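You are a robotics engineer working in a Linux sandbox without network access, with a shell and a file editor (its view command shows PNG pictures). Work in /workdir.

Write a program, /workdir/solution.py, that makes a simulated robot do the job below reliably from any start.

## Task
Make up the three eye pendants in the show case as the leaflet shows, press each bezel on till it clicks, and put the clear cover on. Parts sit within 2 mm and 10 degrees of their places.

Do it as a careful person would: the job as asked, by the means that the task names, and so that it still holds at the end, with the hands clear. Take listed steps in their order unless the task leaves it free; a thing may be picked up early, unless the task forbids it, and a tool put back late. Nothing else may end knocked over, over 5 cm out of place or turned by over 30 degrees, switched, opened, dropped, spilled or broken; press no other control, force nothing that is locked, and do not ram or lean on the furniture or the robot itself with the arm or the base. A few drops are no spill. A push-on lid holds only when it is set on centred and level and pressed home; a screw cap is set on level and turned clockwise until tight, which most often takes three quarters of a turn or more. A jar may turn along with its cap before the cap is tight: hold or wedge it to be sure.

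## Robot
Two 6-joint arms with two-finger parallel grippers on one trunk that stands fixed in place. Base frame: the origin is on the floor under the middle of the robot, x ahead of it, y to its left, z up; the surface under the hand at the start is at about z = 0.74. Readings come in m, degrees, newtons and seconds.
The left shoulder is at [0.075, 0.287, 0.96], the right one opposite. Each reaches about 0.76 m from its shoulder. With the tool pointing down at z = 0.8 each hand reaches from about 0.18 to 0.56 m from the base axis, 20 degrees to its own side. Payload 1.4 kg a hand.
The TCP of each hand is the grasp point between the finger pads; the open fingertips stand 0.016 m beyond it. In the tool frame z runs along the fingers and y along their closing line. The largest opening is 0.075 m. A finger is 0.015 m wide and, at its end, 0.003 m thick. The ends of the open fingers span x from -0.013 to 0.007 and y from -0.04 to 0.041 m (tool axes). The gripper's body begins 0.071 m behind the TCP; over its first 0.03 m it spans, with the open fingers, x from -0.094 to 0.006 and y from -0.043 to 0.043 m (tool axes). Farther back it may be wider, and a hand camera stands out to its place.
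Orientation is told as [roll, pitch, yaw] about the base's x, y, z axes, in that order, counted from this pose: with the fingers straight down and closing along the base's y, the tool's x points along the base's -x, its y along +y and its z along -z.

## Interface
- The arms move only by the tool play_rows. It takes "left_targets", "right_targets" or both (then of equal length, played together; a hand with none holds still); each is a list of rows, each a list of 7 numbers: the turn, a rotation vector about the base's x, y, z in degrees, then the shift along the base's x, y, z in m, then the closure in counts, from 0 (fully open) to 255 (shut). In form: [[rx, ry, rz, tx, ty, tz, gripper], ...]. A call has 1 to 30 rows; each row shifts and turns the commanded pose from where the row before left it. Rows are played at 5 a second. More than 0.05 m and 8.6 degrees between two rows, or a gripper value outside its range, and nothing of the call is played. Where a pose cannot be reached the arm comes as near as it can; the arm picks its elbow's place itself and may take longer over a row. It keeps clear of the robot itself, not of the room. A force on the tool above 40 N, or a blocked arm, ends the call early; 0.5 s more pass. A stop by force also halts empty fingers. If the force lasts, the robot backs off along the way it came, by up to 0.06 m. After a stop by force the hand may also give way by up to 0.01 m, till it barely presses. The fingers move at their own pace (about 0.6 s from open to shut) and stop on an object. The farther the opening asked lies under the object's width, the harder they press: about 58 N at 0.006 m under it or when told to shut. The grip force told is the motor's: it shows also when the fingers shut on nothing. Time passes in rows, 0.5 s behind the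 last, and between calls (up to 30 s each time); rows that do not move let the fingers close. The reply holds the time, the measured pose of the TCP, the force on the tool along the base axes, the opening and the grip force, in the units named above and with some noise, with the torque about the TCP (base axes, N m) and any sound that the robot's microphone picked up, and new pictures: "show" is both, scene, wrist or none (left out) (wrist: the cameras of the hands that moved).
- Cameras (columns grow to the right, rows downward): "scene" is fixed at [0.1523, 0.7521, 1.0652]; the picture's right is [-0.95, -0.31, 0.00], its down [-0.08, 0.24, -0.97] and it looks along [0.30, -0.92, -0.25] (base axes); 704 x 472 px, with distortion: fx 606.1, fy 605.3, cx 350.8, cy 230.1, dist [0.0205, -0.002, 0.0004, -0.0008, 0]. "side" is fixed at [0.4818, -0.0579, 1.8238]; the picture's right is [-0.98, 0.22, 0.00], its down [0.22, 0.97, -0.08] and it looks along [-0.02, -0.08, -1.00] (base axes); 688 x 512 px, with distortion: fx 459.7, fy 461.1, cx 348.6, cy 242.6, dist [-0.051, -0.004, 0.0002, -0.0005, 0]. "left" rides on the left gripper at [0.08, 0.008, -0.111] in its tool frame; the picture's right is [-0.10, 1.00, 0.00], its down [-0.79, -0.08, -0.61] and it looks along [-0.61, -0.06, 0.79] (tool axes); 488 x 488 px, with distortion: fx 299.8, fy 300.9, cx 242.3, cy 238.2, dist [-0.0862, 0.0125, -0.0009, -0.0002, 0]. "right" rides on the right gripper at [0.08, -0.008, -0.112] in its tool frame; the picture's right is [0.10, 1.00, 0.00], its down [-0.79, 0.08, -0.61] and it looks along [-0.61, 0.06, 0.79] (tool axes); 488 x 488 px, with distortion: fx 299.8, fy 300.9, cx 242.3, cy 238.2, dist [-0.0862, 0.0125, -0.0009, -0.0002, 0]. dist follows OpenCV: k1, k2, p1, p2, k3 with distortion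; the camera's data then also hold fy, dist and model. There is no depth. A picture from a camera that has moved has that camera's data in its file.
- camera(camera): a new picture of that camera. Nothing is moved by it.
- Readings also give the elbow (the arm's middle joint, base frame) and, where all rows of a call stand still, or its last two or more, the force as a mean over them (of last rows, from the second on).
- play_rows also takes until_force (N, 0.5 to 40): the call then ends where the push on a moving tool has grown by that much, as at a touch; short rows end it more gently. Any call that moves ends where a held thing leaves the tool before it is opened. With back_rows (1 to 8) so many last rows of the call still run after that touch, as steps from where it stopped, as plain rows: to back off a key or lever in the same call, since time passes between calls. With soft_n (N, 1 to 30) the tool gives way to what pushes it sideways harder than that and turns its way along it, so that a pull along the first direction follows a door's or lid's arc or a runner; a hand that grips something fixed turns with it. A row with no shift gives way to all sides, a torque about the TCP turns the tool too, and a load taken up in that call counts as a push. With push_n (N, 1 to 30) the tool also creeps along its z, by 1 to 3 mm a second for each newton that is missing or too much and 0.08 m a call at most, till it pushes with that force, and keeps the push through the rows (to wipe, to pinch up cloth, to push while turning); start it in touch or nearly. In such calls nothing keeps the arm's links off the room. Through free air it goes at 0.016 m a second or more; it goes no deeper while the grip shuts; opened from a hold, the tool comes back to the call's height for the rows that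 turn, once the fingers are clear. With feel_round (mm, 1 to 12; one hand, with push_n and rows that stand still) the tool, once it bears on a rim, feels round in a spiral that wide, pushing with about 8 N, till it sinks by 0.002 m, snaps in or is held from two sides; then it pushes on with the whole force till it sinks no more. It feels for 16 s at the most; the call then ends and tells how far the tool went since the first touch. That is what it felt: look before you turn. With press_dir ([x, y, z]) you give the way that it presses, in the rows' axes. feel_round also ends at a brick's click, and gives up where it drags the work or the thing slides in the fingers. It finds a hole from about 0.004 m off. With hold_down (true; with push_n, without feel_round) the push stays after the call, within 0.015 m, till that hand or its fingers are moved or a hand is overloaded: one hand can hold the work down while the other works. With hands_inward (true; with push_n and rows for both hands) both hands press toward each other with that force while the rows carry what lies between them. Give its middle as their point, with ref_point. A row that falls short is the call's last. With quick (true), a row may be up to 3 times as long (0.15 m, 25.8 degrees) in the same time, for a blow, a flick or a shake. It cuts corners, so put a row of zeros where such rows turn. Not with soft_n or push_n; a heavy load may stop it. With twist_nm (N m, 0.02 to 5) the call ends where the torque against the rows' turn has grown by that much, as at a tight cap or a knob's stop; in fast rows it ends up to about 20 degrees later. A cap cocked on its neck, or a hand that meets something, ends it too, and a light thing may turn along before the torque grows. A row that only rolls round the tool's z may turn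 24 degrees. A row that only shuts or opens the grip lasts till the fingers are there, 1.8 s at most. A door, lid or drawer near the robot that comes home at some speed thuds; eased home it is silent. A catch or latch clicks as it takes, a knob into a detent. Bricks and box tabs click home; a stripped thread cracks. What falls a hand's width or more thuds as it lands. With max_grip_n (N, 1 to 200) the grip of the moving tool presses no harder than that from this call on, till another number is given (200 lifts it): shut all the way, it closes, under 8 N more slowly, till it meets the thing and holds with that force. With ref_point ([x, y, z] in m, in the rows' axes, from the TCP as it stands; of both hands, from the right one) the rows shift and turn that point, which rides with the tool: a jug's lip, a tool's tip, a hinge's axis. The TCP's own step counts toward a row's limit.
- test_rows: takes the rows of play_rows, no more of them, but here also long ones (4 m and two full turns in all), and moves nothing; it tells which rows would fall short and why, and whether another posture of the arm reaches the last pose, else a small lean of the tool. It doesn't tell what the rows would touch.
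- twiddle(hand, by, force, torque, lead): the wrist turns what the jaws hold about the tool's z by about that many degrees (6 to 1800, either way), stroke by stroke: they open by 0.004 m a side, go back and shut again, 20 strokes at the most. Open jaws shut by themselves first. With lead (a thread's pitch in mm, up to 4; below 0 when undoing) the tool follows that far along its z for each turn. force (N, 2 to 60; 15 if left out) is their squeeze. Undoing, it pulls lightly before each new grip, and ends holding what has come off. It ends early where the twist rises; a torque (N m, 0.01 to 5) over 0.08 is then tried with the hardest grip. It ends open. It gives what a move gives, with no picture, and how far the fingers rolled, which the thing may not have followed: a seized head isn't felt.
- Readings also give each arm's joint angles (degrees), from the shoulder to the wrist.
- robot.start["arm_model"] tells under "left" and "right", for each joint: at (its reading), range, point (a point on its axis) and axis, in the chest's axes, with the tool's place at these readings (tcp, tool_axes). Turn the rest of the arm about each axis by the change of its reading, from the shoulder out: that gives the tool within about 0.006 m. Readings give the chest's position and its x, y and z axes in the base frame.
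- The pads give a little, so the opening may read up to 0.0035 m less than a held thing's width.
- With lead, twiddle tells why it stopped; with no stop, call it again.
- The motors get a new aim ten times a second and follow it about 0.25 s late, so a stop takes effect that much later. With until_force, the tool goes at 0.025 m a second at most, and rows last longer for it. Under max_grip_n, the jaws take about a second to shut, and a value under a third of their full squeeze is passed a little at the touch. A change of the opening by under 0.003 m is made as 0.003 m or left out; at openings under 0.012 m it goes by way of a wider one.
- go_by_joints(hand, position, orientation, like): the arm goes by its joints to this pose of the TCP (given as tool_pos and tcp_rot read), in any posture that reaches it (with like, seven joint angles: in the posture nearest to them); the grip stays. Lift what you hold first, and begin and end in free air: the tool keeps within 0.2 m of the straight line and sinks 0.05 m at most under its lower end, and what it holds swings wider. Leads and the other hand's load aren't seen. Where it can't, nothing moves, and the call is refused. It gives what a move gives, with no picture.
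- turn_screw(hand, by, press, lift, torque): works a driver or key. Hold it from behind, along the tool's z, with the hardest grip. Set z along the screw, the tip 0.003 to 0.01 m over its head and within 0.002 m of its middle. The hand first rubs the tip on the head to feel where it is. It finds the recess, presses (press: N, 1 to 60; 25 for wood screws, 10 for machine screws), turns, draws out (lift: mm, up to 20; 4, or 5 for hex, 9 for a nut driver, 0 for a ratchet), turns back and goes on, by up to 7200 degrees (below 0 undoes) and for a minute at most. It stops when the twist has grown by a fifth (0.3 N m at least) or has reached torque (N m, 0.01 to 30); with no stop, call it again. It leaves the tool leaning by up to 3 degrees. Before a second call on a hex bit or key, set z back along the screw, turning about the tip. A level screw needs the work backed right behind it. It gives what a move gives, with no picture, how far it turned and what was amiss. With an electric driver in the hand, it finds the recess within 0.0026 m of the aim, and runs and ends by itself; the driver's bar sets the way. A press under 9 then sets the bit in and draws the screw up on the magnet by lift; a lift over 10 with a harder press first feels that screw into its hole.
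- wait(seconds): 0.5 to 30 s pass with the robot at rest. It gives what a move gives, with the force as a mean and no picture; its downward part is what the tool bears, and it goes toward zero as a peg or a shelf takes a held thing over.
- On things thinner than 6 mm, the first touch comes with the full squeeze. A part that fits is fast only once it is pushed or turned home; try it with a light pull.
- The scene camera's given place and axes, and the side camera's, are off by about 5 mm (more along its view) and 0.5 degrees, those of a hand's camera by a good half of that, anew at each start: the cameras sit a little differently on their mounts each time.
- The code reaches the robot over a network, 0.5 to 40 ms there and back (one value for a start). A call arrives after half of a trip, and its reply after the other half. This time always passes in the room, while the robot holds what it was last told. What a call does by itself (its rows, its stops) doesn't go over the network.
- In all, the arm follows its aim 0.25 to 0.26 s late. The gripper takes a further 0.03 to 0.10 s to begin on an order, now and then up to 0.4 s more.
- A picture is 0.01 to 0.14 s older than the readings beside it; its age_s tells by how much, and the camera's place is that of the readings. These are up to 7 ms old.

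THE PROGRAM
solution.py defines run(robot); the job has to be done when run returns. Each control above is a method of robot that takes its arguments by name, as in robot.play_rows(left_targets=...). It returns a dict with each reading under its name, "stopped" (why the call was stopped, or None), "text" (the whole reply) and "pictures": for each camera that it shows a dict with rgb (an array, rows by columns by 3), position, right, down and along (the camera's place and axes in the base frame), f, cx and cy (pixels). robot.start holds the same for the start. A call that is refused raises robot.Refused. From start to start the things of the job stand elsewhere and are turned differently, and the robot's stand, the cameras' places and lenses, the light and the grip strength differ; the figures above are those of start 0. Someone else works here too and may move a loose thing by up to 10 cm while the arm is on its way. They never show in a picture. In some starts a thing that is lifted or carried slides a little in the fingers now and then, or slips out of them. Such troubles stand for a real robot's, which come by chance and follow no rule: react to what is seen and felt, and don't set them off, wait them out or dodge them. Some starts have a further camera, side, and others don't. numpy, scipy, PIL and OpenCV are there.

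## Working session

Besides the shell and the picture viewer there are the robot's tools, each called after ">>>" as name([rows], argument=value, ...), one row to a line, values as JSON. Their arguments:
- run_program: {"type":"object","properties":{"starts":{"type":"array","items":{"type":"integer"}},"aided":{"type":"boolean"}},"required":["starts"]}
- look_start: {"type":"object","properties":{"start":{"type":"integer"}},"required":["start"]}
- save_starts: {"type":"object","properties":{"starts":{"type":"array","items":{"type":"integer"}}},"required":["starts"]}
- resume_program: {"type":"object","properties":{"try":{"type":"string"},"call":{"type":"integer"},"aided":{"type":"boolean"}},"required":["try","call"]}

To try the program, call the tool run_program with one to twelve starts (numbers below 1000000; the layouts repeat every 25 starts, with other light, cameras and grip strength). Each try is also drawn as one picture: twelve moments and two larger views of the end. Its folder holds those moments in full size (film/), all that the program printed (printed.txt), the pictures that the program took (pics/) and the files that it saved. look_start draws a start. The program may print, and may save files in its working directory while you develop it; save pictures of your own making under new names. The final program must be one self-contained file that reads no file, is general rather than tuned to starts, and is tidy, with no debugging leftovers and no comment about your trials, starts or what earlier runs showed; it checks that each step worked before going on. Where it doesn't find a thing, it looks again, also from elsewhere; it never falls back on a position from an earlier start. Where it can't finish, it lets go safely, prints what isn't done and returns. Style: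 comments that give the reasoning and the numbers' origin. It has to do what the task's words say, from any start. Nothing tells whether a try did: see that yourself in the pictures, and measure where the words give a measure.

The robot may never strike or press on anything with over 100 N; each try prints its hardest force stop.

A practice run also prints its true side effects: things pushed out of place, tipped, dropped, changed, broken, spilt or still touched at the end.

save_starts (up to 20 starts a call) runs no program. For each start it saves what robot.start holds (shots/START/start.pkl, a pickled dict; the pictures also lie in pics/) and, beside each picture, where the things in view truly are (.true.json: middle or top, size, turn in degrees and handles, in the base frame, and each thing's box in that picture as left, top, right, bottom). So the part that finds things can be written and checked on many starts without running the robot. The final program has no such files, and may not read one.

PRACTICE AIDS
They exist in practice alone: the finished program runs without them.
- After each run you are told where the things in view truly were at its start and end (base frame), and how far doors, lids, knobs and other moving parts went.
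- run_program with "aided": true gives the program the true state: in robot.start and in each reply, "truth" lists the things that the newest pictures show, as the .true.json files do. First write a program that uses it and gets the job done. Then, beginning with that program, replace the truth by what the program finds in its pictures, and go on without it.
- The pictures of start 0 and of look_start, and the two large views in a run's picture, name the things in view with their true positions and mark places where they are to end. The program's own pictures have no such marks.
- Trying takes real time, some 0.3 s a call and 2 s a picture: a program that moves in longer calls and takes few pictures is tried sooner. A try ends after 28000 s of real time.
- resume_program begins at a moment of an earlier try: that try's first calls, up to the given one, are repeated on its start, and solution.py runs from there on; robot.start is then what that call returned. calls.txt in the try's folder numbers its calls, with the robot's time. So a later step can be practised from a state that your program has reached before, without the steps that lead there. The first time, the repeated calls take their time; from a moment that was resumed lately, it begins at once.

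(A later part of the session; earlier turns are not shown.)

```bash
cd /workdir && cat src/g_job.py | head -420
```

```text
# ---------------------------------------------------------------- the job

# The leaflet: with the rings' gaps away from the reader, from left to right.
LEAFLET = {"back": ("gold", "silver", "black"), "eye": ("green", "blue", "orange"),
           "bezel": ("gold", "silver", "black")}
# Height of a held part's underside when it, or the fingers beside it, come to rest over its place.
LANDING = {"back": RING_TOP, "eye": 34.5 * MM, "bezel": 33 * MM, "cover": PAD_TOP}
# How far off a part may land: well within what was seen to slip into place once it is let go.
LEEWAY = {"back": 1.3 * MM, "eye": 1.0 * MM, "bezel": 1.8 * MM, "cover": 1.5 * MM}
# Postures (bearing, reach, height, lean, swing) from which one hand camera sees its half of the table.
# The last two look sideways along the table's near edge.
SWEEP = [(2, 0.30, 0.97, 0, 0), (2, 0.46, 0.96, 12, 0), (2, 0.54, 0.94, 28, 0), (26, 0.54, 0.94, 28, 0),
         (30, 0.46, 0.96, 12, 0), (34, 0.31, 0.97, -8, 0), (20, 0.28, 0.94, 0, 70), (20, 0.28, 0.94, 0, -100)]


# Places to look at for a thing that is missing; a picture takes in some 0.15 m round each.
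LOOKOUTS = np.array([(x, y, TABLE) for x in (0.3, 0.45, 0.6) for y in np.arange(-0.5, 0.5, 0.16)])


def lifted(pose, height):
    return frame(origin=height * Z) @ pose


class Job:
    def __init__(self, robot):
        self.robot = robot
        self.arms = [Arm(robot, name) for name in ("left", "right")]
        self.rig = Rig(robot, self.arms)
        self.parts = [Part(kind, colour, seat) for kind, colours in LEAFLET.items()
                      for colour, seat in zip(colours, SEATS)] + [Part("cover", "gold")]
        self.planner = Planner(self.rig, self.arms, self.parts)
        self.arm = self.arms[0]     # the arm at work; the other is parked
        self.in_hand = None         # the part in its jaws
        self.held = None            # that part's pose in the tool's frame
        self.trying = None          # (arm, point, yaw, lean) of the grip under way
        self.searches = 0           # each one takes other viewpoints
        self.case_known = False
        self.snaps = 0              # how many had been heard when the last part was picked up
        self.slack = 0.04           # how far the case may still be moved; it has to stay within 5 cm

    # -------- looking

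    def use(self, arm):
        if self.arm is not arm:
            self.arm.park()
        self.arm = arm

    def look(self):
        view = View(self.rig, self.arm, self.robot.camera(camera=self.arm.name)["pictures"][self.arm.name])
        dbg(rig=self.rig.state.copy(), contents=list(self.rig.contents))  #DBG
        self.planner.see(view)
        return view

    def look_at(self, point, **options):
        self.arm.travel(view_posture(self.rig, self.arm, point, **options))
        return self.look()

    def nearest_arm(self, point):
        """The arm for a look at this point; the busy one, unless the other is much nearer."""
        return min(self.arms, key=lambda arm: max(0.45, norm((point - SHOULDER * [1, arm.side, 1])[:2]))
                   - 0.03 * (arm is self.arm))

    def sweep(self):
        """Pictures of the whole table, each time from somewhere else."""
        turn_by, views = (0, 14, 7)[self.searches % 3], []
        self.searches += 1
        for arm in sorted(self.arms, key=lambda arm: arm is not self.arm):
            self.use(arm)
            arm.grip(WIDEST)
            for bearing, reach, height, lean, swing in SWEEP:
                arm.travel(arm.posture((bearing + turn_by) * DEG, reach, height, lean * DEG, swing * DEG))
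                views.append(self.look())
        return views

    def find_case(self, views=None):
        for _ in range(3):
            found = spot_case(views or self.sweep())
            if found:
                self.rig.put_case(found[1].pose)
                learn_case(*found)
                self.case_known = True
                return
            views = None
        raise Lost("the show case is nowhere to be seen")

    def see_case(self, point=(0, 0, PAD_TOP), **options):
        """A close view of this point of the case, and the case's pose as that view has it."""
        for retry in range(4):
            if not self.case_known:
                self.find_case()
            place = carry(self.rig.case, point)
            view = self.look_at(place, **options)
            fit = follow_case(view)
            if fit and norm(carry(self.rig.case, point) - place) < 0.025:
                return view, view.pose @ fit.seen
            if not fit:
                self.case_known = bool(follow_case(self.look_at(place, clearance=0.17)))
                options["clearance"] = 0.1 + 0.02 * retry
        raise Trouble("the show case does not show clearly")

    def survey(self):
        """Learn the arms' errors from their fingertips and from the case, and find the parts."""
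        for arm in self.arms:
            arm.park()
        views = self.sweep()
        for arm in self.arms:
            find_fingertips(self.rig, arm, [view for view in views if view.arm is arm])
        self.find_case(views)
        for arm in (self.arm, *(arm for arm in self.arms if arm is not self.arm)):
            self.use(arm)
            # The first look is from high up, as the arm may be centimetres off till then.
            self.see_case(clearance=0.14)
            for swing in (-50 * DEG, 50 * DEG):
                self.see_case(swing=swing, lean=20 * DEG)
            self.see_case()
        # Where no wall shows, there is room at least as far as the right camera sees the table.
        clear, wall = max(wall_foot(view) for view in views if view.arm.side < 0)
        self.arms[1].lane[0] = (wall if clear > 0.3 else -0.6) + 0.012
        dbg(" wall", clear, wall)  #DBG
        # The first map was drawn with the errors still in it.
        self.planner.bare[:] = False
        for view in views:
            self.planner.see(view)
        self.identify(views)
        return True

    def identify(self, views):
        """Give each part its best sighting. One that falls on a better one of another part counts less."""
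        for part in self.parts:
            part.leads = [lead for view in views for lead in own_sightings(view, part)]
        found = [(score, part, pose) for part in self.parts for score, pose in part.leads]
        while found:
            score, part, part.pose = max(found, key=lambda entry: entry[0])
            dbg(" found", part.name, score, part.pose[:3, 3] * 1e3)  #DBG
            found = [(score * (0.6 if apart(pose, part.pose) < 0.025 else 1), other, pose)
                     for score, other, pose in found if other is not part]

    def locate(self, part):
        """Take a close look at a loose part. If it is not where it was, follow other leads and look round."""
        lookouts, refuted, last = None, [], self.rig.case if part.pose is None else part.pose
        for _ in range(3 * len(LOOKOUTS)):
            if part.pose is not None:
                refuted.append(part.pose)
                if self.look_closely(part):
                    return
                part.leads = [(score, pose) for score, pose in part.leads if apart(pose, refuted[-1]) > 0.025]
                continue
            # A place that a close look did not bear out needs a better sighting to get another.
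            score, pose = max(((score - 0.15 * sum(apart(pose, place) < 0.025 for place in refuted), pose)
                               for score, pose in part.leads), key=lambda lead: lead[0], default=(0, None))
            if score > 0.33:
                part.pose, part.perched = pose, False
                continue
            if lookouts is None:
                self.searches += 1
                lookouts = sorted((point for point in LOOKOUTS if point[1] > self.arms[1].lane[0] - 0.05),
                                  key=lambda point: -norm(point - last[:3, 3]))
            if not lookouts:
                break
            self.use(self.nearest_arm(lookouts[-1]))
            self.arm.grip(WIDEST)
            view = self.look_at(lookouts.pop(), swing=(35, -35, 0)[self.searches % 3] * DEG, clearance=0.12)
            part.leads += own_sightings(view, part)
        raise Lost(f"the {part.name} is nowhere to be seen")

    def look_closely(self, part):
        """True if the part is where it was thought to be. Else its pose is where it showed instead, or None."""
        place, in_case = part.grip_point, over_case(self.rig, part.pose)
        self.use(self.nearest_arm(place))
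        self.arm.grip(WIDEST)
        for swing in (0, 45 * DEG, -45 * DEG):
            view = self.look_at(place, swing=swing)
            seen = own_sightings(view, part)
            part.leads += seen
            if any(examine(view, part, pose) for _, pose in seen[:2]):
                self.planner.see(view, part)
                return norm((part.grip_point - place)[:2]) < 0.05
            if part.kind == "bezel" and in_case and follow_case(view):
                part.pose, part.perched = astray(view, part), True
                if part.pose is not None:
                    return True
        part.pose, part.perched = None, False
        return False

    # -------- handling

    def miss(self, goal, points, q=None):
        """How far these points of the tool are from where they are in the goal pose (base axes)."""
        return carry(self.rig.tool(self.arm, q), points) - carry(goal, points)

    def aim(self, goal, leeway, points=TIP[None], gap=9 * MM):
        """Stop where the shoulder joint alone will bring the tool down on the goal; gives the height left.

        Friction scatters the end of each move by 1 to 2 mm, so it is repeated till it comes out well:
        with the wrist alone where that will do, as each joint that moves adds to the scatter.
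        """
        arm = self.arm
        q = self.rig.joints(arm, goal)
        q[1] -= gap / arm.lever(q)
        arm.follow(np.linspace(arm.q, q, 5)[1:])
        how = "first"  #DBG
        for retry in range(7):
            height = self.miss(goal, points)[:, 2].mean()
            down = arm.q + np.eye(6)[1] * height / arm.lever(arm.q)
            off = self.miss(goal, points, down)
            dbg("    aim", retry, off[:, :2].ravel() * 1e3, height * 1e3, how)  #DBG
            if norm(off[:, :2], axis=1).max() < leeway * (1 + 0.1 * retry) or retry == 6:
                return height
            twist = twist_of(self.rig.tool(arm, down) @ inv(goal))[2]
            effect = jacobian(arm.side, down, points.mean(0))[2:, [1, 3, 4, 5]]
            shoulder, *wrist = np.linalg.lstsq(effect, -np.r_[twist, off.mean(0)], rcond=None)[0]
            if np.abs(wrist).max() < 1.2 * DEG and -4 * MM < height + shoulder * arm.lever(q) - gap < 7 * MM:
                # So small a turn would be lost in the friction, unless the joints take a run at it.
                near = arm.q + np.r_[0, 0, 0, wrist]
                arm.follow([near + share * np.array([0, 0, 0, -1.2, 1, 1]) * DEG for share in (1, 0.5, 0)], learn=0.35)
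                how = "wrist"  #DBG
            else:
                arm.follow([arm.raised(q, 0.012), arm.raised(q, 0.006), q], learn=0.35)
                how = "all"  #DBG

    def track(self, part, reach, landed=False):
        """Look again at a part below the hand, or between the fingers that have landed beside it."""
        view, pose = self.look(), part.pose if part.perched else upright(part.pose)
        above = self.arm.tip_height() - part.grip_point[2]
        if landed and abs(above) < 8 * MM:
            pose = along_sight(view, pose, pose[2, 3] + above, part.waist)
        fit = fit_part(view, part, pose, square(reach, 1.2 * MM), depth=10 * MM)
        dbg("   track", fit.share, fit.lug, (fit.pose - part.pose)[:3, 3] * 1e3, part=part.name, pose=fit.pose, stage="track")  #DBG
        if fit.share < (0.35 if part.perched else 0.5):
            raise Trouble(f"the {part.name} is not where it was")
        part.pose = fit.pose
        return view

    def straddle(self, part, yaw, lean):
        """Bring the open fingers down on either side of the part.

        Only a picture taken down there tells truly where the part is between them.
        """
        arm = self.arm
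        arm.grip(part.opening)
        arm.travel(self.rig.joints(arm, lifted(grip_pose(yaw, lean, part.grip_point), 0.04)))
        self.track(part, 0.02)
        for retry in range(4):
            if retry:
                arm.rise(0.018)
            gap = self.aim(grip_pose(yaw, lean, part.grip_point), 2 * MM, gap=14 * MM)
            if part.perched:
                arm.sink(gap + part.deeper)
            else:
                arm.land(gap)
            view = self.track(part, 0.009, not part.perched)
            if not part.perched and arm.tip_height() - part.grip_point[2] > 2.5 * MM:
                arm.land(7 * MM)        # a shoulder joint that sticks can pass for a touch
                view = self.track(part, 0.009, True)
            above = arm.tip_height() - part.grip_point[2]
            if not part.perched and abs(above) > 4.5 * MM and not retry:
                continue
            if not part.perched and abs(above) <= 4.5 * MM:
                # Fingertips and part stand on the same surface, which tells the part's distance.
                part.pose = along_sight(view, part.pose, part.pose[2, 3] + above, part.waist)
            off = turn(Z, -yaw) @ self.miss(grip_pose(yaw, lean, part.grip_point), TIP)
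            dbg("   straddle", off * 1e3, above * 1e3, (arm.tip_height() - TABLE) * 1e3, arm.force)  #DBG
            if above > (7 if part.perched else 4.5) * MM and retry:
                raise Trouble(f"a finger has landed on something beside the {part.name}")
            part.perched |= above < -4.5 * MM
            if (abs(off[0]) < (2.5 if part.kind == "eye" else 3.5) * MM and abs(off[1]) < 4 * MM
                    and -5 * MM - part.deeper < off[2] < (7 if retry else 4) * MM):
                return
        raise Trouble(f"the fingers do not come down round the {part.name}")

    def holds(self, part):
        """Whether the jaws are shut on this part. A tilted one may be caught short of its full width."""
        short = WIDTH[part.kind] - self.arm.opening
        return self.arm.closure == 255 and -1.5 * MM < short < (5.5 if part.perched else 1.5) * MM

    def pick(self, part, yaw, lean):
        arm, rig = self.arm, self.rig
        self.trying = arm, part.grip_point, yaw, lean
        self.straddle(part, yaw, lean)
        held = inv(rig.tool(arm)) @ part.pose
        if not part.perched:
            rig.touch(arm, TABLE + part.grip_height)
        arm.grip(0, 40 if part.kind == "cover" else 25)
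        dbg("   gripped", arm.opening * 1e3, arm.squeeze)  #DBG
        if not self.holds(part):
            if part.perched:        # too narrow: they slipped off its top; too wide: they met what it lies on
                part.deeper = np.clip(part.deeper + np.sign(WIDTH[part.kind] - arm.opening) * 3 * MM, -4 * MM, 8 * MM)
            raise Trouble(f"the jaws shut to {arm.opening / MM:.0f} mm, which is not the {part.name}")
        held[:3, 3] -= carry(held, part.waist * Z)[1] * Y       # the jaws centre it
        self.in_hand, self.held, part.leads = part, held, []
        self.snaps = sum(arm.snaps for arm in self.arms)
        arm.rise(0.04)
        if not part.perched:
            view, pose = self.look(), rig.tool(arm) @ held
            shifts = np.outer(np.arange(-2, 2.1, 0.5) * MM, pose[:3, :3].T @ level(yaw))
            fit = fit_part(view, part, pose, shifts, half=(8 if part.kind == "cover" else 15) * DEG)
            if part.kind != "cover":
                fit.pose = across_sight(view, pose, fit.pose, part.waist)
            dbg("   in hand", fit.share, fit.lug, twist_of(inv(pose) @ fit.pose) * np.repeat([1 / DEG, 1e3], 3), arm.opening * 1e3, part=part.name, pose=fit.pose, stage="held")  #DBG
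            if fit.share < 0.3:
                raise Trouble(f"the {part.name} does not lie level in the jaws")
            if fit.share > 0.5:
                self.held = inv(rig.tool(arm)) @ fit.pose
        if not self.holds(part):
            raise Trouble(f"the {part.name} has slipped")

    def holding_pose(self, yaw, lean, point):
        """The tool pose that has the held part's underside at this point."""
        axes = hand_axes(yaw, lean)
        return frame(axes, point - axes @ self.held[:3, 3])

    def carry_to(self, part, goal):
        """Travel there with the part in hand, or with empty fingers if it is None."""
        self.arm.travel(self.rig.joints(self.arm, goal), TABLE + 0.075 + (part.grip_height if part else 0))
        if part and not self.holds(part):
            raise Trouble(f"the {part.name} has slipped")

    def let_go(self, part):
        part.pose, self.in_hand = upright(self.rig.tool(self.arm) @ self.held), None
        self.arm.grip(2 * part.radius + 10 * MM)
        try:
            self.arm.rise(0.03)
        except Trouble:     # a part that drops as the jaws open is reported as a stop
            self.arm.rise(0.03)

    def put_down(self, part, yaw, lean, spot):
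        self.trying = self.arm, spot, yaw, lean
        goal = self.holding_pose(yaw, lean, spot)
        self.carry_to(part, lifted(goal, 0.03))
        self.arm.land(self.aim(goal, 5 * MM, gap=14 * MM))
        self.let_go(part)
        part.pose[2, 3], part.perched = TABLE, False

    def seat_pose(self, part, yaw, lean, case):
        """The tool pose, of about this yaw, that has the held part over its place in the case."""
        point = carry(case, (*part.home[:2, 3], LANDING[part.kind]))
        if part.kind in ("back", "cover"):
            facing = heading((self.holding_pose(yaw, lean, point) @ self.held)[:3, 0])
            yaw += wrap(heading(case[:3, 0]) - facing, np.pi if part.kind == "cover" else 2 * np.pi)
        goal = self.holding_pose(yaw, lean, point)
        if norm((self.rig.tool(self.arm, np.clip(self.rig.joints(self.arm, goal), LOWEST, HIGHEST)) - goal)[:3, 3]) > MM:
            raise Trouble(f"the {part.name}'s place is out of reach with this grip")
        return goal

    def hover(self, goal_for, height, part=None):
        """Go to this height over a goal in the case, and give the goal as a picture from there has it.

        goal_for gives the tool's pose for a pose of the case; part is the part in hand, if any.
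        """
        arm, rig = self.arm, self.rig
        for _ in range(3):
            goal = goal_for(rig.case)
            self.carry_to(part, lifted(goal, height))
            view = self.look()
            if part:
                self.see_held(view, part)
            rig.loosen_case(MM, 0.3 * DEG)
            fit = follow_case(view)
            if not fit:
                self.case_known = False
                raise Trouble("the case is not where it was")
            before, goal = goal, goal_for(view.pose @ fit.seen)
            if norm((goal - before)[:3, 3]) < 0.015:
                return goal
        raise Trouble("the case does not stay in one place")

    def see_held(self, view, part):
        """Allow for a held part that has slid a little, and mask it in the view."""
        tool, edges = self.rig.tool(self.arm), part.plain_edges
        pose = tool @ self.held
        # One picture cannot tell a slide straight down from one along the fingers; half way suits both.
        slid, _ = search(view, edges, [pose], np.outer(np.arange(0, 8.1, 0.5) * MM, (tool[:3, 2] - Z) / 2 @ pose[:3, :3]))
        fit = Fit(view, edges, slid, spread(DEG, 1e-3, 2 * MM, 2 * MM), (3, 2, 1.5))
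        slide, beside = norm((slid - pose)[:3, 3]), norm((across_sight(view, slid, fit.pose, part.waist) - slid)[:3, 3])
        dbg("   still", fit.share, slide * 1e3, beside * 1e3, self.arm.opening * 1e3, part=part.name, pose=slid, stage="still")  #DBG
        if slide > 6 * MM or beside > 2.5 * MM or fit.share < 0.25:
            raise Trouble(f"the {part.name} has slid in the jaws")
        if slide > 1.7 * MM:
            self.held = inv(tool) @ slid
        shape = part.shape(9 * MM if part.kind == "back" else 0)
        view.hand |= view.covered([carry(inv(self.rig.mount(self.arm)) @ self.held, shape)], 2)

    def put_in(self, part, yaw, lean):
        """Set the held part down right over its place, and let it drop the last few millimetres."""
        arm, cover = self.arm, part.kind == "cover"
        self.trying = arm, carry(self.rig.case, part.home[:3, 3]), yaw, lean
        goal = self.hover(lambda case: self.seat_pose(part, yaw, lean, case), 0.04 if cover else 0.035, part)
        points = carry(self.held, np.outer([-1, 1], X) * COVER_HALF[0] * cover)
        # The cover's rim has to get past the pad's top; the other parts come to rest.
        beyond, highest = (5 * MM, -2 * MM) if cover else (2 * MM, 3.5 * MM)
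        for retry in range(4):
            if retry:
                arm.rise(0.016)
            gap = self.aim(goal, 0.7 * LEEWAY[part.kind], points, (14 if part.kind == "bezel" else 9) * MM)
            arm.sink(gap + beyond)
            if self.miss(goal, points)[:, 2].mean() > (-3 if cover else 1.5) * MM:
                arm.sink(4 * MM)
            off = self.miss(goal, points)
            dbg("   landed", off.ravel()[:6 if cover else 3] * 1e3, arm.force)  #DBG
            if cover and off[:, 2].mean() < -MM:
                self.ease_down(lifted(goal, HOME["cover"] - LANDING["cover"]), points)
                off = self.miss(goal, points)
            centred = norm(off[:, :2], axis=1).max() < LEEWAY[part.kind] * (1 + 0.2 * retry)
            if off[:, 2].mean() < highest and (centred or cover):
                self.let_go(part)
                return
        raise Trouble(f"the {part.name} does not come down in its place")

    def ease_down(self, goal, points):
        """The last bit of the cover's way. The shoulder alone would swing it against the pad."""
        q = self.rig.joints(self.arm, goal)
        for retry in range(4):
            self.arm.follow([self.arm.raised(q, 4 * MM), self.arm.raised(q, 2 * MM), q], learn=0)
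            off = self.miss(goal, points)
            dbg("   eased", off.ravel() * 1e3)  #DBG
            if norm(off[:, :2], axis=1).max() < (1.1 + 0.2 * retry) * MM:
                return
            q = self.arm.shifted(q, -0.5 * off.mean(0) * [1, 1, 0])

    def rest_on(self, part, point, opening, own=0):
```

```bash
cd /workdir && sed -n 420,670p src/g_job.py
```

```text
    def rest_on(self, part, point, opening, own=0):
        """Rest the fingertips on this point (in the case's frame) of a part in the case."""
        arm, yaw, lean = self.planner.touch(part, carry(self.rig.case, point), opening, self.arm, own)
        self.use(arm)
        self.trying = arm, carry(self.rig.case, point), yaw, lean
        arm.grip(opening)
        goal = self.hover(lambda case: grip_pose(yaw, lean, carry(case, point) + 2 * MM * level(yaw)), 0.035)
        arm.sink(self.aim(goal, 1.3 * MM, gap=12 * MM) + 4 * MM)
        dbg("   rests", self.miss(goal, TIP) * 1e3, arm.force, arm.name, yaw / DEG, lean / DEG)  #DBG

    def nudge(self, part, off):
        """A part that has caught on its seat's rim is slid toward the middle till it drops in."""
        way = -off / norm(off)
        # On an eye the fingertips bear on the dome's far side, where they cannot slip off ahead.
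        beside = (off - way * (7 * MM if part.kind == "eye" else 0)) @ self.rig.case[:3, :3]
        self.rest_on(part, carry(part.home, part.height * Z) + beside, 31 * MM if part.kind == "bezel" else 0)
        start = self.rig.tool(self.arm)
        for force in (1, 2, 3, 4):
            self.arm.push(force * way - 3 * Z, rows=2)
            dbg("   drag", force, self.miss(start, TIP) @ way * 1e3)  #DBG
            if self.miss(start, TIP) @ way > norm(off) + 3 * MM:
                break
        self.arm.push(0 * Z)
        self.arm.rise(0.03)

    def take_back(self, part, off):
        """Lift a part that lies badly out of the case, and put it on the table for a fresh start."""
        part.pose = frame(origin=off) @ self.rig.case @ part.home
        own = self.planner.grip_costs(part, heading(part.pose[:3, 0])) + (level(YAWS + np.pi / 2) @ off / MM)[:, None] ** 2
        # Beside a back the fingertips come to rest on the brass ring, and so do not grip it. Beside a
        # bezel they stop half way up its wall.
        height, opening = {"back": (RING_TOP, 46 * MM), "bezel": (RING_TOP + 8 * MM, part.opening),
                           "cover": (HOME["cover"] + COVER_TOP, part.opening)}[part.kind]
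        self.rest_on(part, (*(inv(self.rig.case) @ part.pose)[:2, 3], height), opening, own)
        self.arm.grip(0, 25)
        dbg("   took", self.arm.opening * 1e3)  #DBG
        # A back may be caught by its collar, which is 4 mm narrower.
        short = WIDTH[part.kind] - self.arm.opening
        if not -2.5 * MM < short < (5.5 if part.kind == "back" else 1.1) * MM:
            # Without its bezel a pendant is narrower: then the bezel has to be looked for.
            self.mark(part, part.kind != "bezel" or short < 0)
            raise Trouble(f"the jaws do not get hold of the {part.name} in the case")
        self.in_hand, self.held = part, inv(self.rig.tool(self.arm)) @ part.pose
        self.mark(part, False)
        self.arm.rise(0.04)
        self.set_aside(part)

    def set_aside(self, part):
        """Put the held part down on the nearest free spot."""
        tool, part.perched = self.rig.tool(self.arm), True
        yaw = heading(tool[:3, 1]) - np.pi / 2
        lean = np.arctan2(tool[:3, 2] @ level(yaw), -tool[2, 2])
        self.put_down(part, *self.planner.refuge(self.arm, part, lean, heading((tool @ self.held)[:3, 0]) - yaw))

    def draw_nearer(self, part):
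        arm, goal, pull = self.planner.stretch(part)
        self.use(arm)
        arm.grip(0, 25)
        before = part.pose
        arm.travel(self.rig.joints(arm, lifted(goal, 0.035)))
        self.track(part, 0.02)
        goal = frame(origin=(part.pose - before)[:3, 3]) @ goal
        arm.land(self.aim(goal, 3 * MM, gap=16 * MM))
        dbg("   hooked", self.miss(goal, TIP) * 1e3, arm.force)  #DBG
        part.pose = frame(origin=0.8 * pull) @ part.pose
        arm.drag(pull)

    def draw_case(self):
        """Draw the case nearer by its middle ring, if a seat is too far for a sure press. False if none is."""
        before = self.rig.case
        way = max((min(((SHOULDER * [1, arm.side, 1] - seat) * [1, 1, 0] for arm in self.arms), key=norm)
                   for seat in carry(before, SEATS)), key=norm)
        # Up to 0.61 m from its shoulder a hand has to lean by 35 degrees at the most.
        pull, way = min(norm(way) - 0.61, self.slack), way / norm(way)
        if pull < 0.01:
            return False
        # 24 mm apart, the fingertips span the ring's gap; they meet its rim 12 mm from the middle.
        self.rest_on(self.parts[1], SEATS[1] + 6 * MM * way @ before[:3, :3], 24 * MM)
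        self.slack -= pull
        self.rig.put_case(frame(origin=pull * way) @ before)
        self.arm.drag((pull + 6 * MM) * way)
        self.arm.grip(WIDEST)
        self.see_case()
        self.slack += min(pull - apart(self.rig.case, before), pull / 2)
        dbg("   drew", pull * 1e3, (self.rig.case - before)[:2, 3] * 1e3, twist_of(inv(before) @ self.rig.case)[2] / DEG)  #DBG
        return True

    # -------- the steps; each gives True once its aim is reached, and else is called again

    def step_toward(self, part, seat):
        """One move of a part that has just been looked at. True if it was let go over its seat."""
        move = self.planner.move(part, seat)
        dbg(heights=np.uint8(self.planner.heights * 1e3), at=part.pose)  #DBG
        if move is None:
            self.draw_nearer(part)
            return False
        arm, yaw, lean, end_yaw, spot = move
        dbg("  move", part.name, arm.name, yaw / DEG, lean / DEG, end_yaw / DEG, spot, "perched" * bool(part.perched))  #DBG
        self.use(arm)
        self.pick(part, yaw, lean)
        if spot is None:
            self.put_in(part, end_yaw, lean)
        else:
            self.put_down(part, end_yaw, lean, spot)
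        return spot is None

    def lay_flat(self, part):
        """An eye that lies on something may hide or pin another part, so it is set aside first."""
        self.locate(part)
        if part.perched:
            self.step_toward(part, None)
            return False
        return True

    def fit_in(self, part):
        if not part.seated:
            if not self.case_known:
                self.see_case()
            if not self.parts[1].seated and self.draw_case():
                return False
            self.locate(part)
            if part.misfit and part.kind in ("eye", "bezel") and not over_case(self.rig, part.pose):
                # The fault may lie with the part beneath, or have dislodged it.
                part.misfit = not self.fit_in(self.parts[self.parts.index(part) - len(SEATS)])
                return False
            if not self.step_toward(part, self.rig.case @ frame(origin=(*part.home[:2, 3], LANDING[part.kind]))):
                return False
            self.mark(part, True)
        return self.press(part) if part.kind == "bezel" else self.settle(part)

    def mark(self, part, seated):
        part.seated, part.misfit, part.presses = seated, not seated, 0
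        self.rig.contents = [carry(other.home, other.shape(2 * MM)) for other in self.parts if other.seated]

    def settle(self, part):
        """See that a part which was let go over its seat lies right. False if it has to be put in anew."""
        for retry in range(5):
            self.trying = None
            self.arm.grip(WIDEST)
            badness, off = off_home(part, [self.see_case(carry(part.home, part.height * Z), swing=swing * DEG, lean=10 * DEG)
                                           for swing in np.array([-50, 50]) + (0, 20, -20)[retry % 3]])
            dbg("  check", part.name, badness, None if off is None else off * 1e3, stage="check", part=part.name)  #DBG
            if badness < 1 + 0.1 * retry:
                return True
            if retry == 0 and (off is None or norm(off) < 1.5 * MM):
                continue        # a doubtful case gets a look from other sides first
            if off is None or retry == 4:
                break
            if part.kind == "cover" or part.kind != "eye" and (retry >= 2 or norm(off) < 1.5 * MM):
                self.take_back(part, off)
                return False
            self.nudge(part, off)
        self.mark(part, False)
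        part.pose = self.rig.case @ part.home
        return False

    def clicked(self):
        return sum(arm.snaps for arm in self.arms) > self.snaps

    def press(self, part):
        """Press on a bezel on both sides of the eye, harder and harder, till it clicks. False if it doesn't.

        One that is caught on the back's collar would tip off, so it is looked at before each press.
        """
        if self.clicked() or not self.settle(part):
            return self.clicked()
        if part.presses == 2:
            self.take_back(part, np.zeros(3))
            return False
        # 31 mm puts the fingertips on the bezel's flat top, clear of the dome.
        self.rest_on(part, carry(part.home, part.height * Z), 31 * MM)
        part.presses += 1
        if part.presses == 2:
            self.planner.failures.append(self.trying)
        self.trying = None
        for force in range(4, 29, 3):
            # A share away from the shoulder takes load off the wrist, whose motors are the softest.
            self.arm.push(force * ((0.3, 0.2)[part.presses - 1] * level(self.arm.q[0]) - Z), rows=2)
            if self.clicked():
                break
        dbg("   press", force, self.arm.force)  #DBG
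        self.arm.push(0 * Z)
        self.arm.rise(0.03)
        return self.clicked()

    def recover(self):
        """After a trouble: put down what is still held, and get the hand clear."""
        arm, part = self.arm, self.in_hand
        if self.trying:
            self.planner.failures.append(self.trying)
        arm.push(0 * Z)
        if part and arm.opening > part.radius:
            self.set_aside(part)
        elif part:
            self.let_go(part)
            part.pose[2, 3], part.perched = TABLE, False
        else:
            if arm.closure == 255 and arm.opening > 5 * MM:
                arm.grip(arm.opening + 8 * MM)
            arm.rise(0.03)

    def persist(self, step, *part):
        """Repeat a step till it is done, clearing up after each trouble."""
        patience, trouble = 16, None
        while patience > 0:
            try:
                if trouble:
                    self.recover()
                trouble = self.trying = None
                dbg(step.__name__, *[p.name for p in part])  #DBG
                if step(*part):
                    return
            except (Trouble, self.robot.Refused) as latest:
                dbg("TROUBLE", str(latest)[:200])  #DBG
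                trouble = latest
            patience -= 6 if isinstance(trouble, Lost) else 1
        raise Trouble(trouble or f"the {part[0].name} does not go into its place")

    def withdraw(self):
        """Leave the hands empty and clear of the work."""
        for step in (self.recover, self.recover, self.put_down_here, self.arm.park):
            try:
                if step == self.arm.park or self.in_hand:
                    step()
            except (Trouble, self.robot.Refused) as trouble:
                print(f"While clearing away, {trouble}.")

    def put_down_here(self):
        self.arm.land(self.arm.tip_height() - TABLE - self.in_hand.grip_height)
        self.let_go(self.in_hand)


def run(robot):
    job = Job(robot)
    undone = list(job.parts)
    try:
        job.persist(job.survey)
        for part in job.parts:
            if part.kind == "eye":
                job.persist(job.lay_flat, part)
        while undone:
            job.persist(job.fit_in, undone[0])
            undone.pop(0)
        print("The three pendants are made up and the cover is on.")
    except Trouble as trouble:
        print(f"Stopped, because {trouble}. Not in place: {', '.join(part.name for part in undone)}.")
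    job.withdraw()
```

```bash
cd /workdir && cat src/e_parts.py
```

```text
# ---------------------------------------------------------------- the parts

# Profiles as circles (radius, height), measured in close pictures. The cover's is that of its knob.
DOME = [(19.1 * np.sin(a), 18.75 * np.cos(a) - 7.65) for a in np.linspace(53.1, 0, 10) * DEG]
BODY = {"back": np.array([(19.4, 0), (19.7, 4.7), (17.5, 7.6), (17, 9)]) * MM,
        "eye": np.array([(14.75, 0.5), *DOME]) * MM,
        "bezel": np.array([(20.2, 0), (20.4, 7.9), (19.3, 9.4)]) * MM,
        "cover": np.array([(7.7, 42), (7.7, 50.5), (6.8, 51.5)]) * MM}
PUPIL = np.array([(5.4, 10.9)]) * MM
HOLE = np.array([(14.4, 9.1), (18.7, 0)]) * MM
COLLAR = np.array([(17.8, 8.5)]) * MM
# A back's lug is a ring of round wire.
LUG = np.array([0, 24, 0]) * MM
LUG_WIRE = np.array([(3.1 + 1.3 * np.cos(a), 1.8 + 1.3 * np.sin(a)) for a in np.linspace(-90, 90, 7) * DEG]) * MM
COVER_HALF, COVER_TOP = np.array([91, 37]) * MM, 34 * MM
# Height of each kind's underside when it is in its place in the case.
HOME = {"back": PAD_TOP, "eye": 32.8 * MM, "bezel": 31.5 * MM, "cover": 18 * MM}
PROUD = 0.8 * MM        # a bezel stands this much higher till it is pressed on
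# What the shut jaws read on each kind.
WIDTH = {"back": 37.7 * MM, "eye": 28.9 * MM, "bezel": 39.7 * MM, "cover": 15.6 * MM}
# Weights of red, green and blue for something that rises from a thing of this kind to the table.
OFF_DARK, OFF_GOLD, OFF_SILVER, OFF_CLEAR = np.array(
    [(0.33, 0.33, 0.33), (-0.4, 0, 0.5), (-1.6, 0, 1.1), (4, -3, 0)])
# The same from a back or bezel to the red pad.
ONTO_RED = {"gold": (0.3, -1, 0), "silver": (0.3, -1, 0), "black": (1, 0, 0)}
ROUND = np.linspace(0, 2 * np.pi, 48, endpoint=False)


class Part:
    """A back, an eye, a bezel or the cover.

    Its frame is in the middle of its underside; a back's lug is at +y, the cover is long along x.
    """

    def __init__(self, kind, colour, seat=(0, 0)):
        self.kind, self.colour = kind, colour
        self.name = "cover" if kind == "cover" else f"{colour} {kind}"
        self.radius, self.height = BODY[kind].max(0)
        self.waist = self.height - 4 * MM       # the height at which its outline is centred in a picture
        self.off = {"gold": OFF_GOLD, "silver": OFF_SILVER}.get(colour, OFF_DARK)
        self.home = frame(origin=(*seat[:2], HOME[kind]))       # in the case's frame
        # The fingertips rest on the table beside a part, but on top of the cover.
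        self.grip_height = COVER_TOP if kind == "cover" else 0
        # The open jaws come down on an arc, so a tall knob needs more room than a flat part.
        self.opening = 2 * self.radius + (26 if kind == "cover" else 14) * MM
        self.pose = None            # in the base frame, while it is loose and its place is known
        self.leads = []             # (score, pose) of other places where something like it has shown
        self.deeper = 2 * MM        # how far under its reckoned underside the fingertips go when it is perched
        self.perched = False        # it lies on or against something, not flat on the table
        self.vague = False          # it was seen at too flat an angle to tell how it is turned
        self.seated = False
        self.misfit = False         # it has come out again since the part beneath was looked at
        self.presses = 0            # how often it was pressed in vain since it was put in

    @property
    def grip_point(self):
        return carry(self.pose, self.grip_height * Z)

    def shape(self, margin=0):
        """Points whose hull holds the part; for the cover, its knob."""
        return np.vstack([level(ROUND[::2]) * (radius + margin) + height * Z
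                          for radius, height in BODY[self.kind][[0, 1, -2, -1]]])

    def round_edges(self, eye):
        """Edges for Fit. A silver wall mirrors the table, so there only the top's outline counts."""
        silver = self.colour == "silver"
        lines = [(BODY[self.kind][int(silver):], ROUND, 1, self.off)]
        if self.kind == "bezel":
            lines.append((HOLE[:1] if silver else HOLE, ROUND[::2], -1, -self.off))
        if self.kind == "back" and silver:      # lest the collar's near edge be taken for the outline
            lines.append((COLLAR, heading(eye) + np.linspace(-50, 50, 16) * DEG, 1, np.zeros(3)))
        if self.kind == "eye":
            lines.append((PUPIL, ROUND[::2], 1, OFF_DARK))
        parts = [(*outline(circles, at, eye, side), np.tile(colour, (len(at), 1)))
                 for circles, at, side, colour in lines]
        return [np.vstack(column) for column in zip(*parts)]

    def plain_edges(self, eye):
        """Edges for any background. Against the case a silver wall's foot shows, too."""
        points, lines, _ = self.round_edges(eye)
        if self.colour == "silver":
            foot = outline(BODY[self.kind], heading(eye) + np.linspace(-70, 70, 20) * DEG, eye, 1)
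            points, lines = np.vstack([points, foot[0]]), np.vstack([lines, foot[1]])
        return points, lines, 0 * points

    def lug_edges(self, eye, colour=None):
        """A point that the back itself hides gets no weight."""
        points, lines = outline(LUG_WIRE, np.linspace(-15, 195, 16) * DEG, eye - LUG, 1)
        points = points + LUG
        rays = (eye - points) / (eye - points)[:, 2:]
        shown = np.all([norm((points + rays * (height - points[:, 2:]))[:, :2], axis=1) > radius + 1.5 * MM
                        for radius, height in BODY["back"][1:]], axis=0)
        return points, lines, np.outer(shown + 1e-6, colour or self.off)

    def top_edges(self, eye):
        """The edges that show while it lies in the case: an eye's pupil, the cover's knob, a bezel's face."""
        if self.kind == "eye":
            return *outline(PUPIL, ROUND, eye, 1), np.tile(OFF_DARK, (len(ROUND), 1))
        if self.kind == "cover":
            return self.round_edges(eye)
        # A bezel's wall mirrors the ring, so its near edge is of no use; nor is the rim of a black one's hole.
        lines = [(BODY["bezel"][1:], heading(eye) + np.linspace(80, 280, 36) * DEG, ONTO_RED[self.colour]),
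                 (HOLE[:1], ROUND, (0.6, 0, 0))][:1 if self.colour == "black" else 2]
        parts = [(*outline(circles + (0, PROUD), at, eye, 1), np.tile(colour, (len(at), 1)))
                 for circles, at, colour in lines]
        return [np.vstack(column) for column in zip(*parts)]


def wall_edges(eye):
    """Each sheet of the cover tints what lies behind it green: so its top's rim and its walls' feet show."""
    points, lines, out = box_sides(COVER_HALF, (45, 18))
    facing = ((eye - points) * out).sum(1) > 0
    foot = points - np.outer(~facing, 2 * MM * np.ones(3)) * out
    shown = facing | (np.abs(foot[:, :2]) < COVER_HALF - 6 * MM).any(1)
    signs = np.r_[np.ones(len(points)), np.where(facing, 1, -1)[shown]]
    return np.vstack([points + COVER_TOP * Z, foot[shown]]), np.vstack([lines, lines[shown]]), np.outer(signs, OFF_CLEAR)


def square(half, step):
    steps = np.arange(-round(half / step), round(half / step) + 1) * step
    return np.array([(x, y, 0) for x in steps for y in steps])


def search(view, edges, poses, shifts=np.zeros((1, 3))):
    """Of these poses and shifts (their own axes), the one at which the edges show best; and how well, up to 1."""
    best, camera = (-2, None), inv(view.pose)
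    for pose in poses:
        seen = camera @ pose
        points, lines, colours = edges(inv(seen)[:3, 3])
        points = points + shifts[:, None]
        pixels = view.pixels(carry(seen, points))
        along = view.pixels(carry(seen, points + 1e-4 * lines)) - pixels
        normals = along[..., ::-1] * [-1, 1] / (norm(along, axis=-1)[..., None] + 1e-12)
        change = view.sample(pixels + 1.2 * normals) - view.sample(pixels - 1.2 * normals)
        rise = np.where(colours.any(-1), (change * colours).sum(-1), 0.5 * norm(change, axis=-1))
        scores = (np.tanh(rise / 0.15) * view.shows(pixels)).mean(1)
        if scores.max() > best[0]:
            best = scores.max(), pose @ frame(origin=shifts[scores.argmax()])
    return best[::-1]


def in_depth(view, pose, depths):
    """Shifts (the pose's axes) by these depths along the line of sight, each with small ones across it."""
    ray = -(inv(pose) @ view.pose)[:3, 3]
    across = np.cross(ray, Z)
    axes = np.array([across, np.cross(across, ray), ray])
    return (square(1.6 * MM, 0.8 * MM)[:, None] + np.outer(depths, Z)).reshape(-1, 3) @ (axes / norm(axes, axis=1)[:, None])


def turned(pose, half, step):
    return pose @ frame(turn(Z, np.arange(-half, half + step / 2, step)))


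def tilt_of(pose):
    return np.arccos(np.clip(pose[2, 2], -1, 1))


def upright(pose):
    return frame(turn(Z, heading(pose[:3, 0])), pose[:3, 3])


def steep(view, pose):
    """Whether the view looks down on this pose enough to tell a lug's heading within some 3 degrees."""
    ray = pose[:3, 3] - view.pose[:3, 3]
    return -ray[2] > 0.9 * norm(ray[:2])


def along_sight(view, pose, height, above=0):
    """The pose moved to this height, so that its point that far above the origin stays on its pixel."""
    ray = pose[:3, 3] + above * Z - view.pose[:3, 3]
    return frame(origin=ray * (height - pose[2, 3]) / min(ray[2], -0.02)) @ pose


def across_sight(view, pose, seen, above):
    """The pose as seen, but as far from the camera as the given pose: a touch tells that better than apparent size."""
    ray = carry(seen, above * Z) - view.pose[:3, 3]
    return frame(origin=ray * ((carry(pose, above * Z) - carry(seen, above * Z)) @ ray) / (ray @ ray)) @ seen


# ---------------------------------------------------------------- finding the parts

# Seen from above (radii): the middle of a part, the band that has its colour, and a band beside it.
BANDS = {"back": ((0, 9), (13, 18), (25, 30)), "bezel": ((0, 8), (15, 19), (25, 30)),
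         "eye": ((0, 3), (7, 12), (20, 25)), "cover": ((0, 3), (3, 6), (12, 17))}


def band_mean(image, band, step):
    size = int(band[1] * MM / step) + 1
    radius = norm(np.indices((2 * size + 1,) * 2) - size, axis=0) * step / MM
    kernel = np.float32((radius >= band[0]) & (radius <= band[1]))
    return cv2.filter2D(image, -1, kernel / kernel.sum())


def over_case(rig, pose):
    return (np.abs(carry(inv(rig.case), pose[:3, 3])[:2]) < BASE_HALF).all()


def colour_of(view, part):
    """Where the picture has the part's colour."""
    shape = (box_corners(BASE_HALF - 4 * MM, BASE_TOP, BASE_TOP) if part.colour == "silver"
             else box_corners(BASE_HALF + 2 * MM, 0, RING_TOP))
    case = view.covered([carry(inv(view.pose) @ view.rig.case, shape)], 0)
    return np.where(case, view.has_on_case[part.colour], view.has[part.colour])


def apart(pose, other):
    return norm((pose - other)[:2, 3])


def sightings(view, part):
    """Where the view shows something like the part: (score up to 1, pose) for each place."""
    step, middle = 2 * MM, part.waist
    plane = frame(origin=(*view.pose[:2, 3], TABLE + middle))
    pixels = view.from_above(plane, (360, 360), step)
    # What is in the case already could pass for a back or a bezel, but not for another eye.
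    seated = view.covered([carry(inv(view.pose) @ view.rig.case, shape) for shape in view.rig.contents], 0)
    colour = view.share(pixels, colour_of(view, part) & ~(seated & (part.kind != "eye")))
    inside, top, beside = [band_mean(colour, band, step) for band in BANDS[part.kind]]
    if part.colour == "silver":
        # The table is grey, too, in a silver bezel's hole, but darker than the silver.
        bright = [band_mean(view.sample(pixels)[..., 0], band, step) for band in BANDS[part.kind][:2]]
        inside *= np.clip((bright[0] / np.maximum(bright[1], 0.01) - 0.8) / 0.15, 0, 1)
    match = top - beside - 0.5 * (inside if part.kind in ("eye", "bezel") else 1 - inside)
    table = band_mean(view.share(pixels, view.has["table"]), (26, 46), step)
    for _ in range(4):
        row, column = np.unravel_index(match.argmax(), match.shape)
        strength = match[row, column]
        if strength < 0.25:
            return
        match[max(row - 10, 0):row + 11, max(column - 10, 0):column + 11] = 0
        pose, edges = plane @ frame(origin=((row - 180) * step, (column - 180) * step, -middle)), part.round_edges
        on_case = along_sight(view, pose, TABLE + RING_TOP, middle)
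        if over_case(view.rig, on_case) and part.kind != "cover":
            pose, edges = on_case, part.plain_edges
        elif table[row, column] < 0.15:
            continue        # a picture on a leaflet has no table round it
        pose, _ = search(view, edges, [pose], square(6 * MM, MM))
        fit = Fit(view, edges, pose, spread(DEG, 1e-3, 3 * MM, 2 * MM), (2, 1.5, 1.5))
        # An iris fades toward its rim, so it matches less well than an even colour.
        score, pose = min(1, strength / (0.5 if part.kind == "eye" else 0.9)) * fit.share, upright(fit.pose)
        if part.kind == "cover":
            pose, walls = search(view, wall_edges, turned(pose, 90 * DEG, 2 * DEG))
            score *= min(1, walls / 0.3)
        yield score * (0.8 if over_case(view.rig, pose) else 1) * min(1, 0.25 / norm(fit.seen[:3, 3])) ** 0.25, pose


def own_sightings(view, part):
    """Sightings, best first. A bezel has a back's size and colour: where one matches clearly better, it is no back."""
    bezels = list(sightings(view, Part("bezel", part.colour))) if part.kind == "back" else []
    return sorted(((score, pose) for score, pose in sightings(view, part) if score > 0.2
                   and not any(apart(pose, other) < 0.015 and rival > score + 0.1 for rival, other in bezels)),
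                  key=lambda entry: -entry[0])


def fit_perched(view, part, pose):
    """Fit a part that may lie tilted and raised."""
    tilts = [small((*tilt[:2], 0, 0, 0, 0)) for tilt in square(30 * DEG, 10 * DEG) if norm(tilt) < 35 * DEG]
    pivot = frame(origin=2.5 * MM * Z)
    poses = [along_sight(view, upright(pose), pose[2, 3] + up, 5 * MM) @ pivot @ tilt @ inv(pivot)
             for up in (0, 10 * MM) for tilt in tilts]
    edges = part.round_edges if part.kind == "eye" else part.plain_edges
    pose, _ = search(view, edges, poses, square(5 * MM, MM))
    return Fit(view, edges, pose, spread(8 * DEG, 1e-3, 4 * MM, 7 * MM), (3, 2, 1.5, 1.5))


def astray(view, part):
    """The pose of a bezel that has slipped half off its pendant and leans outward there, or None."""
    home = view.rig.case @ part.home
    poses = [home @ frame(turn(np.cross(Z, way), tilt), reach * way + 3 * MM * Z) for way in level(ROUND[::3])
             for reach in (8 * MM, 14 * MM, 20 * MM) for tilt in (15 * DEG, 27 * DEG)]
    pose, _ = search(view, part.plain_edges, poses, square(3 * MM, MM))
    fit = Fit(view, part.plain_edges, pose, spread(6 * DEG, 1e-3, 3 * MM, 3 * MM), (3, 2, 1.5, 1.5))
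    face = carry(fit.seen, level(ROUND) * 17 * MM + part.height * Z)
    coloured = view.share(view.pixels(face)[None], colour_of(view, part)).mean()
    dbg("   astray", fit.share, coloured, fit.pose[:3, 3] * 1e3, pose=fit.pose)  #DBG
    return fit.pose if fit.share > 0.7 and coloured > 0.8 and apart(fit.pose, home) > 4 * MM else None


def table_round(view, part, pose):
    """The share of a narrow band round the part that shows bare table."""
    seen = inv(view.pose) @ pose
    points, _ = outline(BODY[part.kind], ROUND, inv(seen)[:3, 3], 1)
    pixels = view.pixels(carry(seen, points + level(ROUND) * np.array([3, 5])[:, None, None] * MM))
    return view.share(pixels, view.has["table"] & ~view.has["silver"]).sum() / max(view.shows(pixels).sum(), 1)


def fit_walls(view, cover, pose, half):
    """Fit the whole cover, whose knob is known from this pose, and its heading to within half."""
    def edges(eye):
        return [np.vstack(pair) for pair in zip(cover.round_edges(eye), wall_edges(eye))]

    ray = carry(pose, cover.height * Z) - view.pose[:3, 3]
    shifts = square(MM, MM)[:, None] + np.outer(np.arange(-4, 5, 2) * MM, ray @ pose[:3, :3] / norm(ray))
    pose, _ = search(view, wall_edges, turned(pose, half, 0.7 * DEG), shifts.reshape(-1, 3))
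    return Fit(view, edges, pose, spread(1.5 * DEG, 2 * DEG, 3 * MM, 3 * MM), (3, 2, 1.5))


def fit_part(view, part, pose, shifts, half=0, depth=0):
    """Fit a part that lies as in this pose but for one of these shifts, a turn of up to half and this depth.

    The fit's lug tells how clearly a back's lug shows.
    """
    edges = part.plain_edges if part.kind != "eye" and part.perched else part.round_edges
    pose, _ = search(view, edges, [pose], shifts)
    if depth and part.kind != "cover":      # a knob is too small for that
        pose, _ = search(view, edges, [pose], in_depth(view, pose, np.linspace(-depth, depth, 9)))
    fit = Fit(view, edges, pose, spread(4 * DEG if part.perched else DEG, 1e-3, 3 * MM, 3 * MM), (2.5, 1.5, 1.5))
    if part.kind == "cover" and half:
        fit = fit_walls(view, part, frame(pose[:3, :3], fit.pose[:3, 3] + (fit.pose - pose)[:3, 2] * part.height), half)
    fit.lug = 1
    if part.kind == "back":
        pose, fit.lug = search(view, part.lug_edges, turned(fit.pose, half or 8 * DEG, DEG))
        if fit.lug > 0.4 and steep(view, pose) or half == np.pi:
            fit.pose = pose
    return fit


def examine(view, part, pose):
    """Take the part's pose, and whether it is perched, from a close view. False if it is something else."""
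    part.perched = over_case(view.rig, pose)
    fit = fit_part(view, part, pose, square(4 * MM, MM), np.pi if part.kind == "back" else 8 * DEG, 8 * MM)
    if part.kind == "eye" or part.perched and part.kind != "cover":
        free = fit_perched(view, part, pose)
        leaning = tilt_of(free.pose) > 10 * DEG and free.share > fit.share
        dbg("   perch", tilt_of(free.pose) / DEG, (free.pose[2, 3] - TABLE) * 1e3, free.share, fit.share, table_round(view, part, free.pose))  #DBG
        if part.perched or leaning or table_round(view, part, free.pose) < 0.65:
            part.perched, fit.pose, fit.share = True, free.pose, free.share
    part.pose, part.vague = fit.pose, part.kind == "back" and not (fit.lug > 0.4 and steep(view, fit.pose))
    dbg("   examine", part.name, fit.share, fit.lug, part.pose[:3, 3] * 1e3, heading(part.pose[:3, 0]) / DEG, part=part.name, pose=part.pose, stage="examine")  #DBG
    if part.kind == "eye":
        pupil = carry(inv(view.pose) @ part.pose, level(ROUND) * 2.5 * MM + PUPIL[0, 1] * Z)
        if np.median(view.sample(view.pixels(pupil)[None])[..., 1]) > 0.25:
            return False
    return fit.share > (0.4 if part.perched or part.kind == "cover" else 0.55) and (fit.lug > 0.25 or part.perched)


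# ---------------------------------------------------------------- checking a part in the case

# These lie between the offsets that parts show when they are home and when caught on their seat's rim.
AT_HOME = {"back": 1.9 * MM, "eye": 1.8 * MM, "bezel": 2.5 * MM, "cover": 3.5 * MM}


def overhang(view, part, home):
    """How far a back is seen to reach over its ring on one side, or None if it is not there."""
    seen = inv(view.pose) @ home

    def hues(points):
        colours = view.sample(view.pixels(carry(seen, points)))
        return colours / (colours.sum(-1, keepdims=True) + 0.3)

    # Gold differs little from brass, so the three colours are taken from this very picture.
    steps = np.arange(-4, 7, 0.25) * MM
    rays = hues(outline(BODY[part.kind], ROUND, inv(seen)[:3, 3], 1)[0] + level(ROUND) * steps[:, None, None])
    ring, pad = hues(np.array([level(ROUND) * radius + (height - part.home[2, 3]) * Z
                               for radius, height in ((23 * MM, RING_TOP), (27.5 * MM, PAD_TOP))]))
    known = np.array([np.median(some.reshape(-1, 3), 0) for some in (rays[steps < -1.5 * MM], ring, pad)])
    if norm(known[0] - known[2]) < 0.13:
        return None
    own = norm(rays[..., None, :] - known, axis=-1).argmin(-1) == 0
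    # The median over 60 degrees takes off the lug.
    beyond = ndimage.median_filter(own[steps >= -MM].sum(0) * 0.25 * MM, 9, mode="wrap")
    beyond = ndimage.uniform_filter1d(beyond, 5, mode="wrap")
    way = home[:3, :3] @ (beyond @ level(ROUND))
    return way / (norm(way) + 1e-9) * (beyond.max() - np.median(beyond))


def floor_shift(view, part, home):
    """How far the floor of a silver back is seen from its place, or None if it is not there.

    Its wall mirrors the brass ring, but the floor shows as an even disc with a sharp rim.
    """
    step, size = 0.35 * MM, 181
    image = view.sample(view.from_above(home @ frame(origin=7.5 * MM * Z), (size, size), step))
    slopes = np.gradient(cv2.GaussianBlur(np.log(np.maximum(image, 0) + 0.15), None, 1), axis=(0, 1))
    edge = np.float32(np.tanh(norm(slopes, axis=(0, 3)) / 0.03))
    shifts = (np.indices((size, size)) - size // 2) * step
    match = (band_mean(edge, (14, 16), step) - band_mean(edge, (9, 13), step)) * (norm(shifts, axis=0) < 12 * MM)
    row, column = np.unravel_index(match.argmax(), match.shape)
    red, green, _ = image[row, column]
    return home[:3, :2] @ shifts[:, row, column] if match.max() > 0.15 and green > 0.6 * red else None


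def askew(part, looks):
    """Whether a back's lug shows better beside its ring's gap than in it."""
    def edges(eye):
        return part.lug_edges(eye, ONTO_RED[part.colour])

    inside, anywhere = [max(search(view, edges, turned(case @ part.home, half * DEG, DEG), square(0.7 * MM, 0.7 * MM))[1]
                            for view, case in looks) for half in (7, 35)]
    dbg("   lug", inside, anywhere)  #DBG
    return anywhere > max(inside + 0.04, 0.4)


def top_shift(view, part, home):
    """How far the part's top is seen from its place, or None if it is not there."""
    pose, _ = search(view, part.top_edges, [home], square(10 * MM, 0.7 * MM))
    fit = Fit(view, part.top_edges, pose, spread(1e-3, 1e-3, 3 * MM, 0.01 * MM), (2, 1.5))
    dbg("   top", fit.share)  #DBG
    # A back and its ring alone pass for nearly half of a bezel's edges.
    return (fit.pose - home)[:3, 3] if fit.share > (0.5 if part.kind == "bezel" else 0.3) else None


def off_home(part, looks):
    """How badly the part lies in the case (1 is the limit for one that is home) and its offset (base axes).

    looks are two (view, pose of the case) from different sides: in one alone, a part that lies too high
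    and too near would seem to be in place. The offset is None if the part is not there at all.
    """
    measure = top_shift if part.kind != "back" else floor_shift if part.colour == "silver" else overhang
    system, shifts = [], []
    for view, case in looks:
        home = case @ part.home
        shift = measure(view, part, home)
        if shift is None:
            return np.inf, None
        ray = carry(home, part.height * Z) - view.pose[:3, 3]
        system.append(np.c_[np.eye(2), -ray[:2] / ray[2]])
        shifts.append(shift[:2])
    off = np.linalg.lstsq(np.vstack([*system, 0.1 * Z]), np.r_[np.ravel(shifts), 0], rcond=None)[0]
    size = norm(shifts, axis=1).mean() if part.kind == "back" else norm(off[:2]) + max(off[2], 0)
    turned_away = part.kind == "back" and askew(part, looks)
    dbg("   off", size * 1e3, int(turned_away), off * 1e3, np.ravel(shifts) * 1e3, np.array(system)[..., 2].ravel())  #DBG
    return max(size / AT_HOME[part.kind], 2 * turned_away), off * [1, 1, 0]
```

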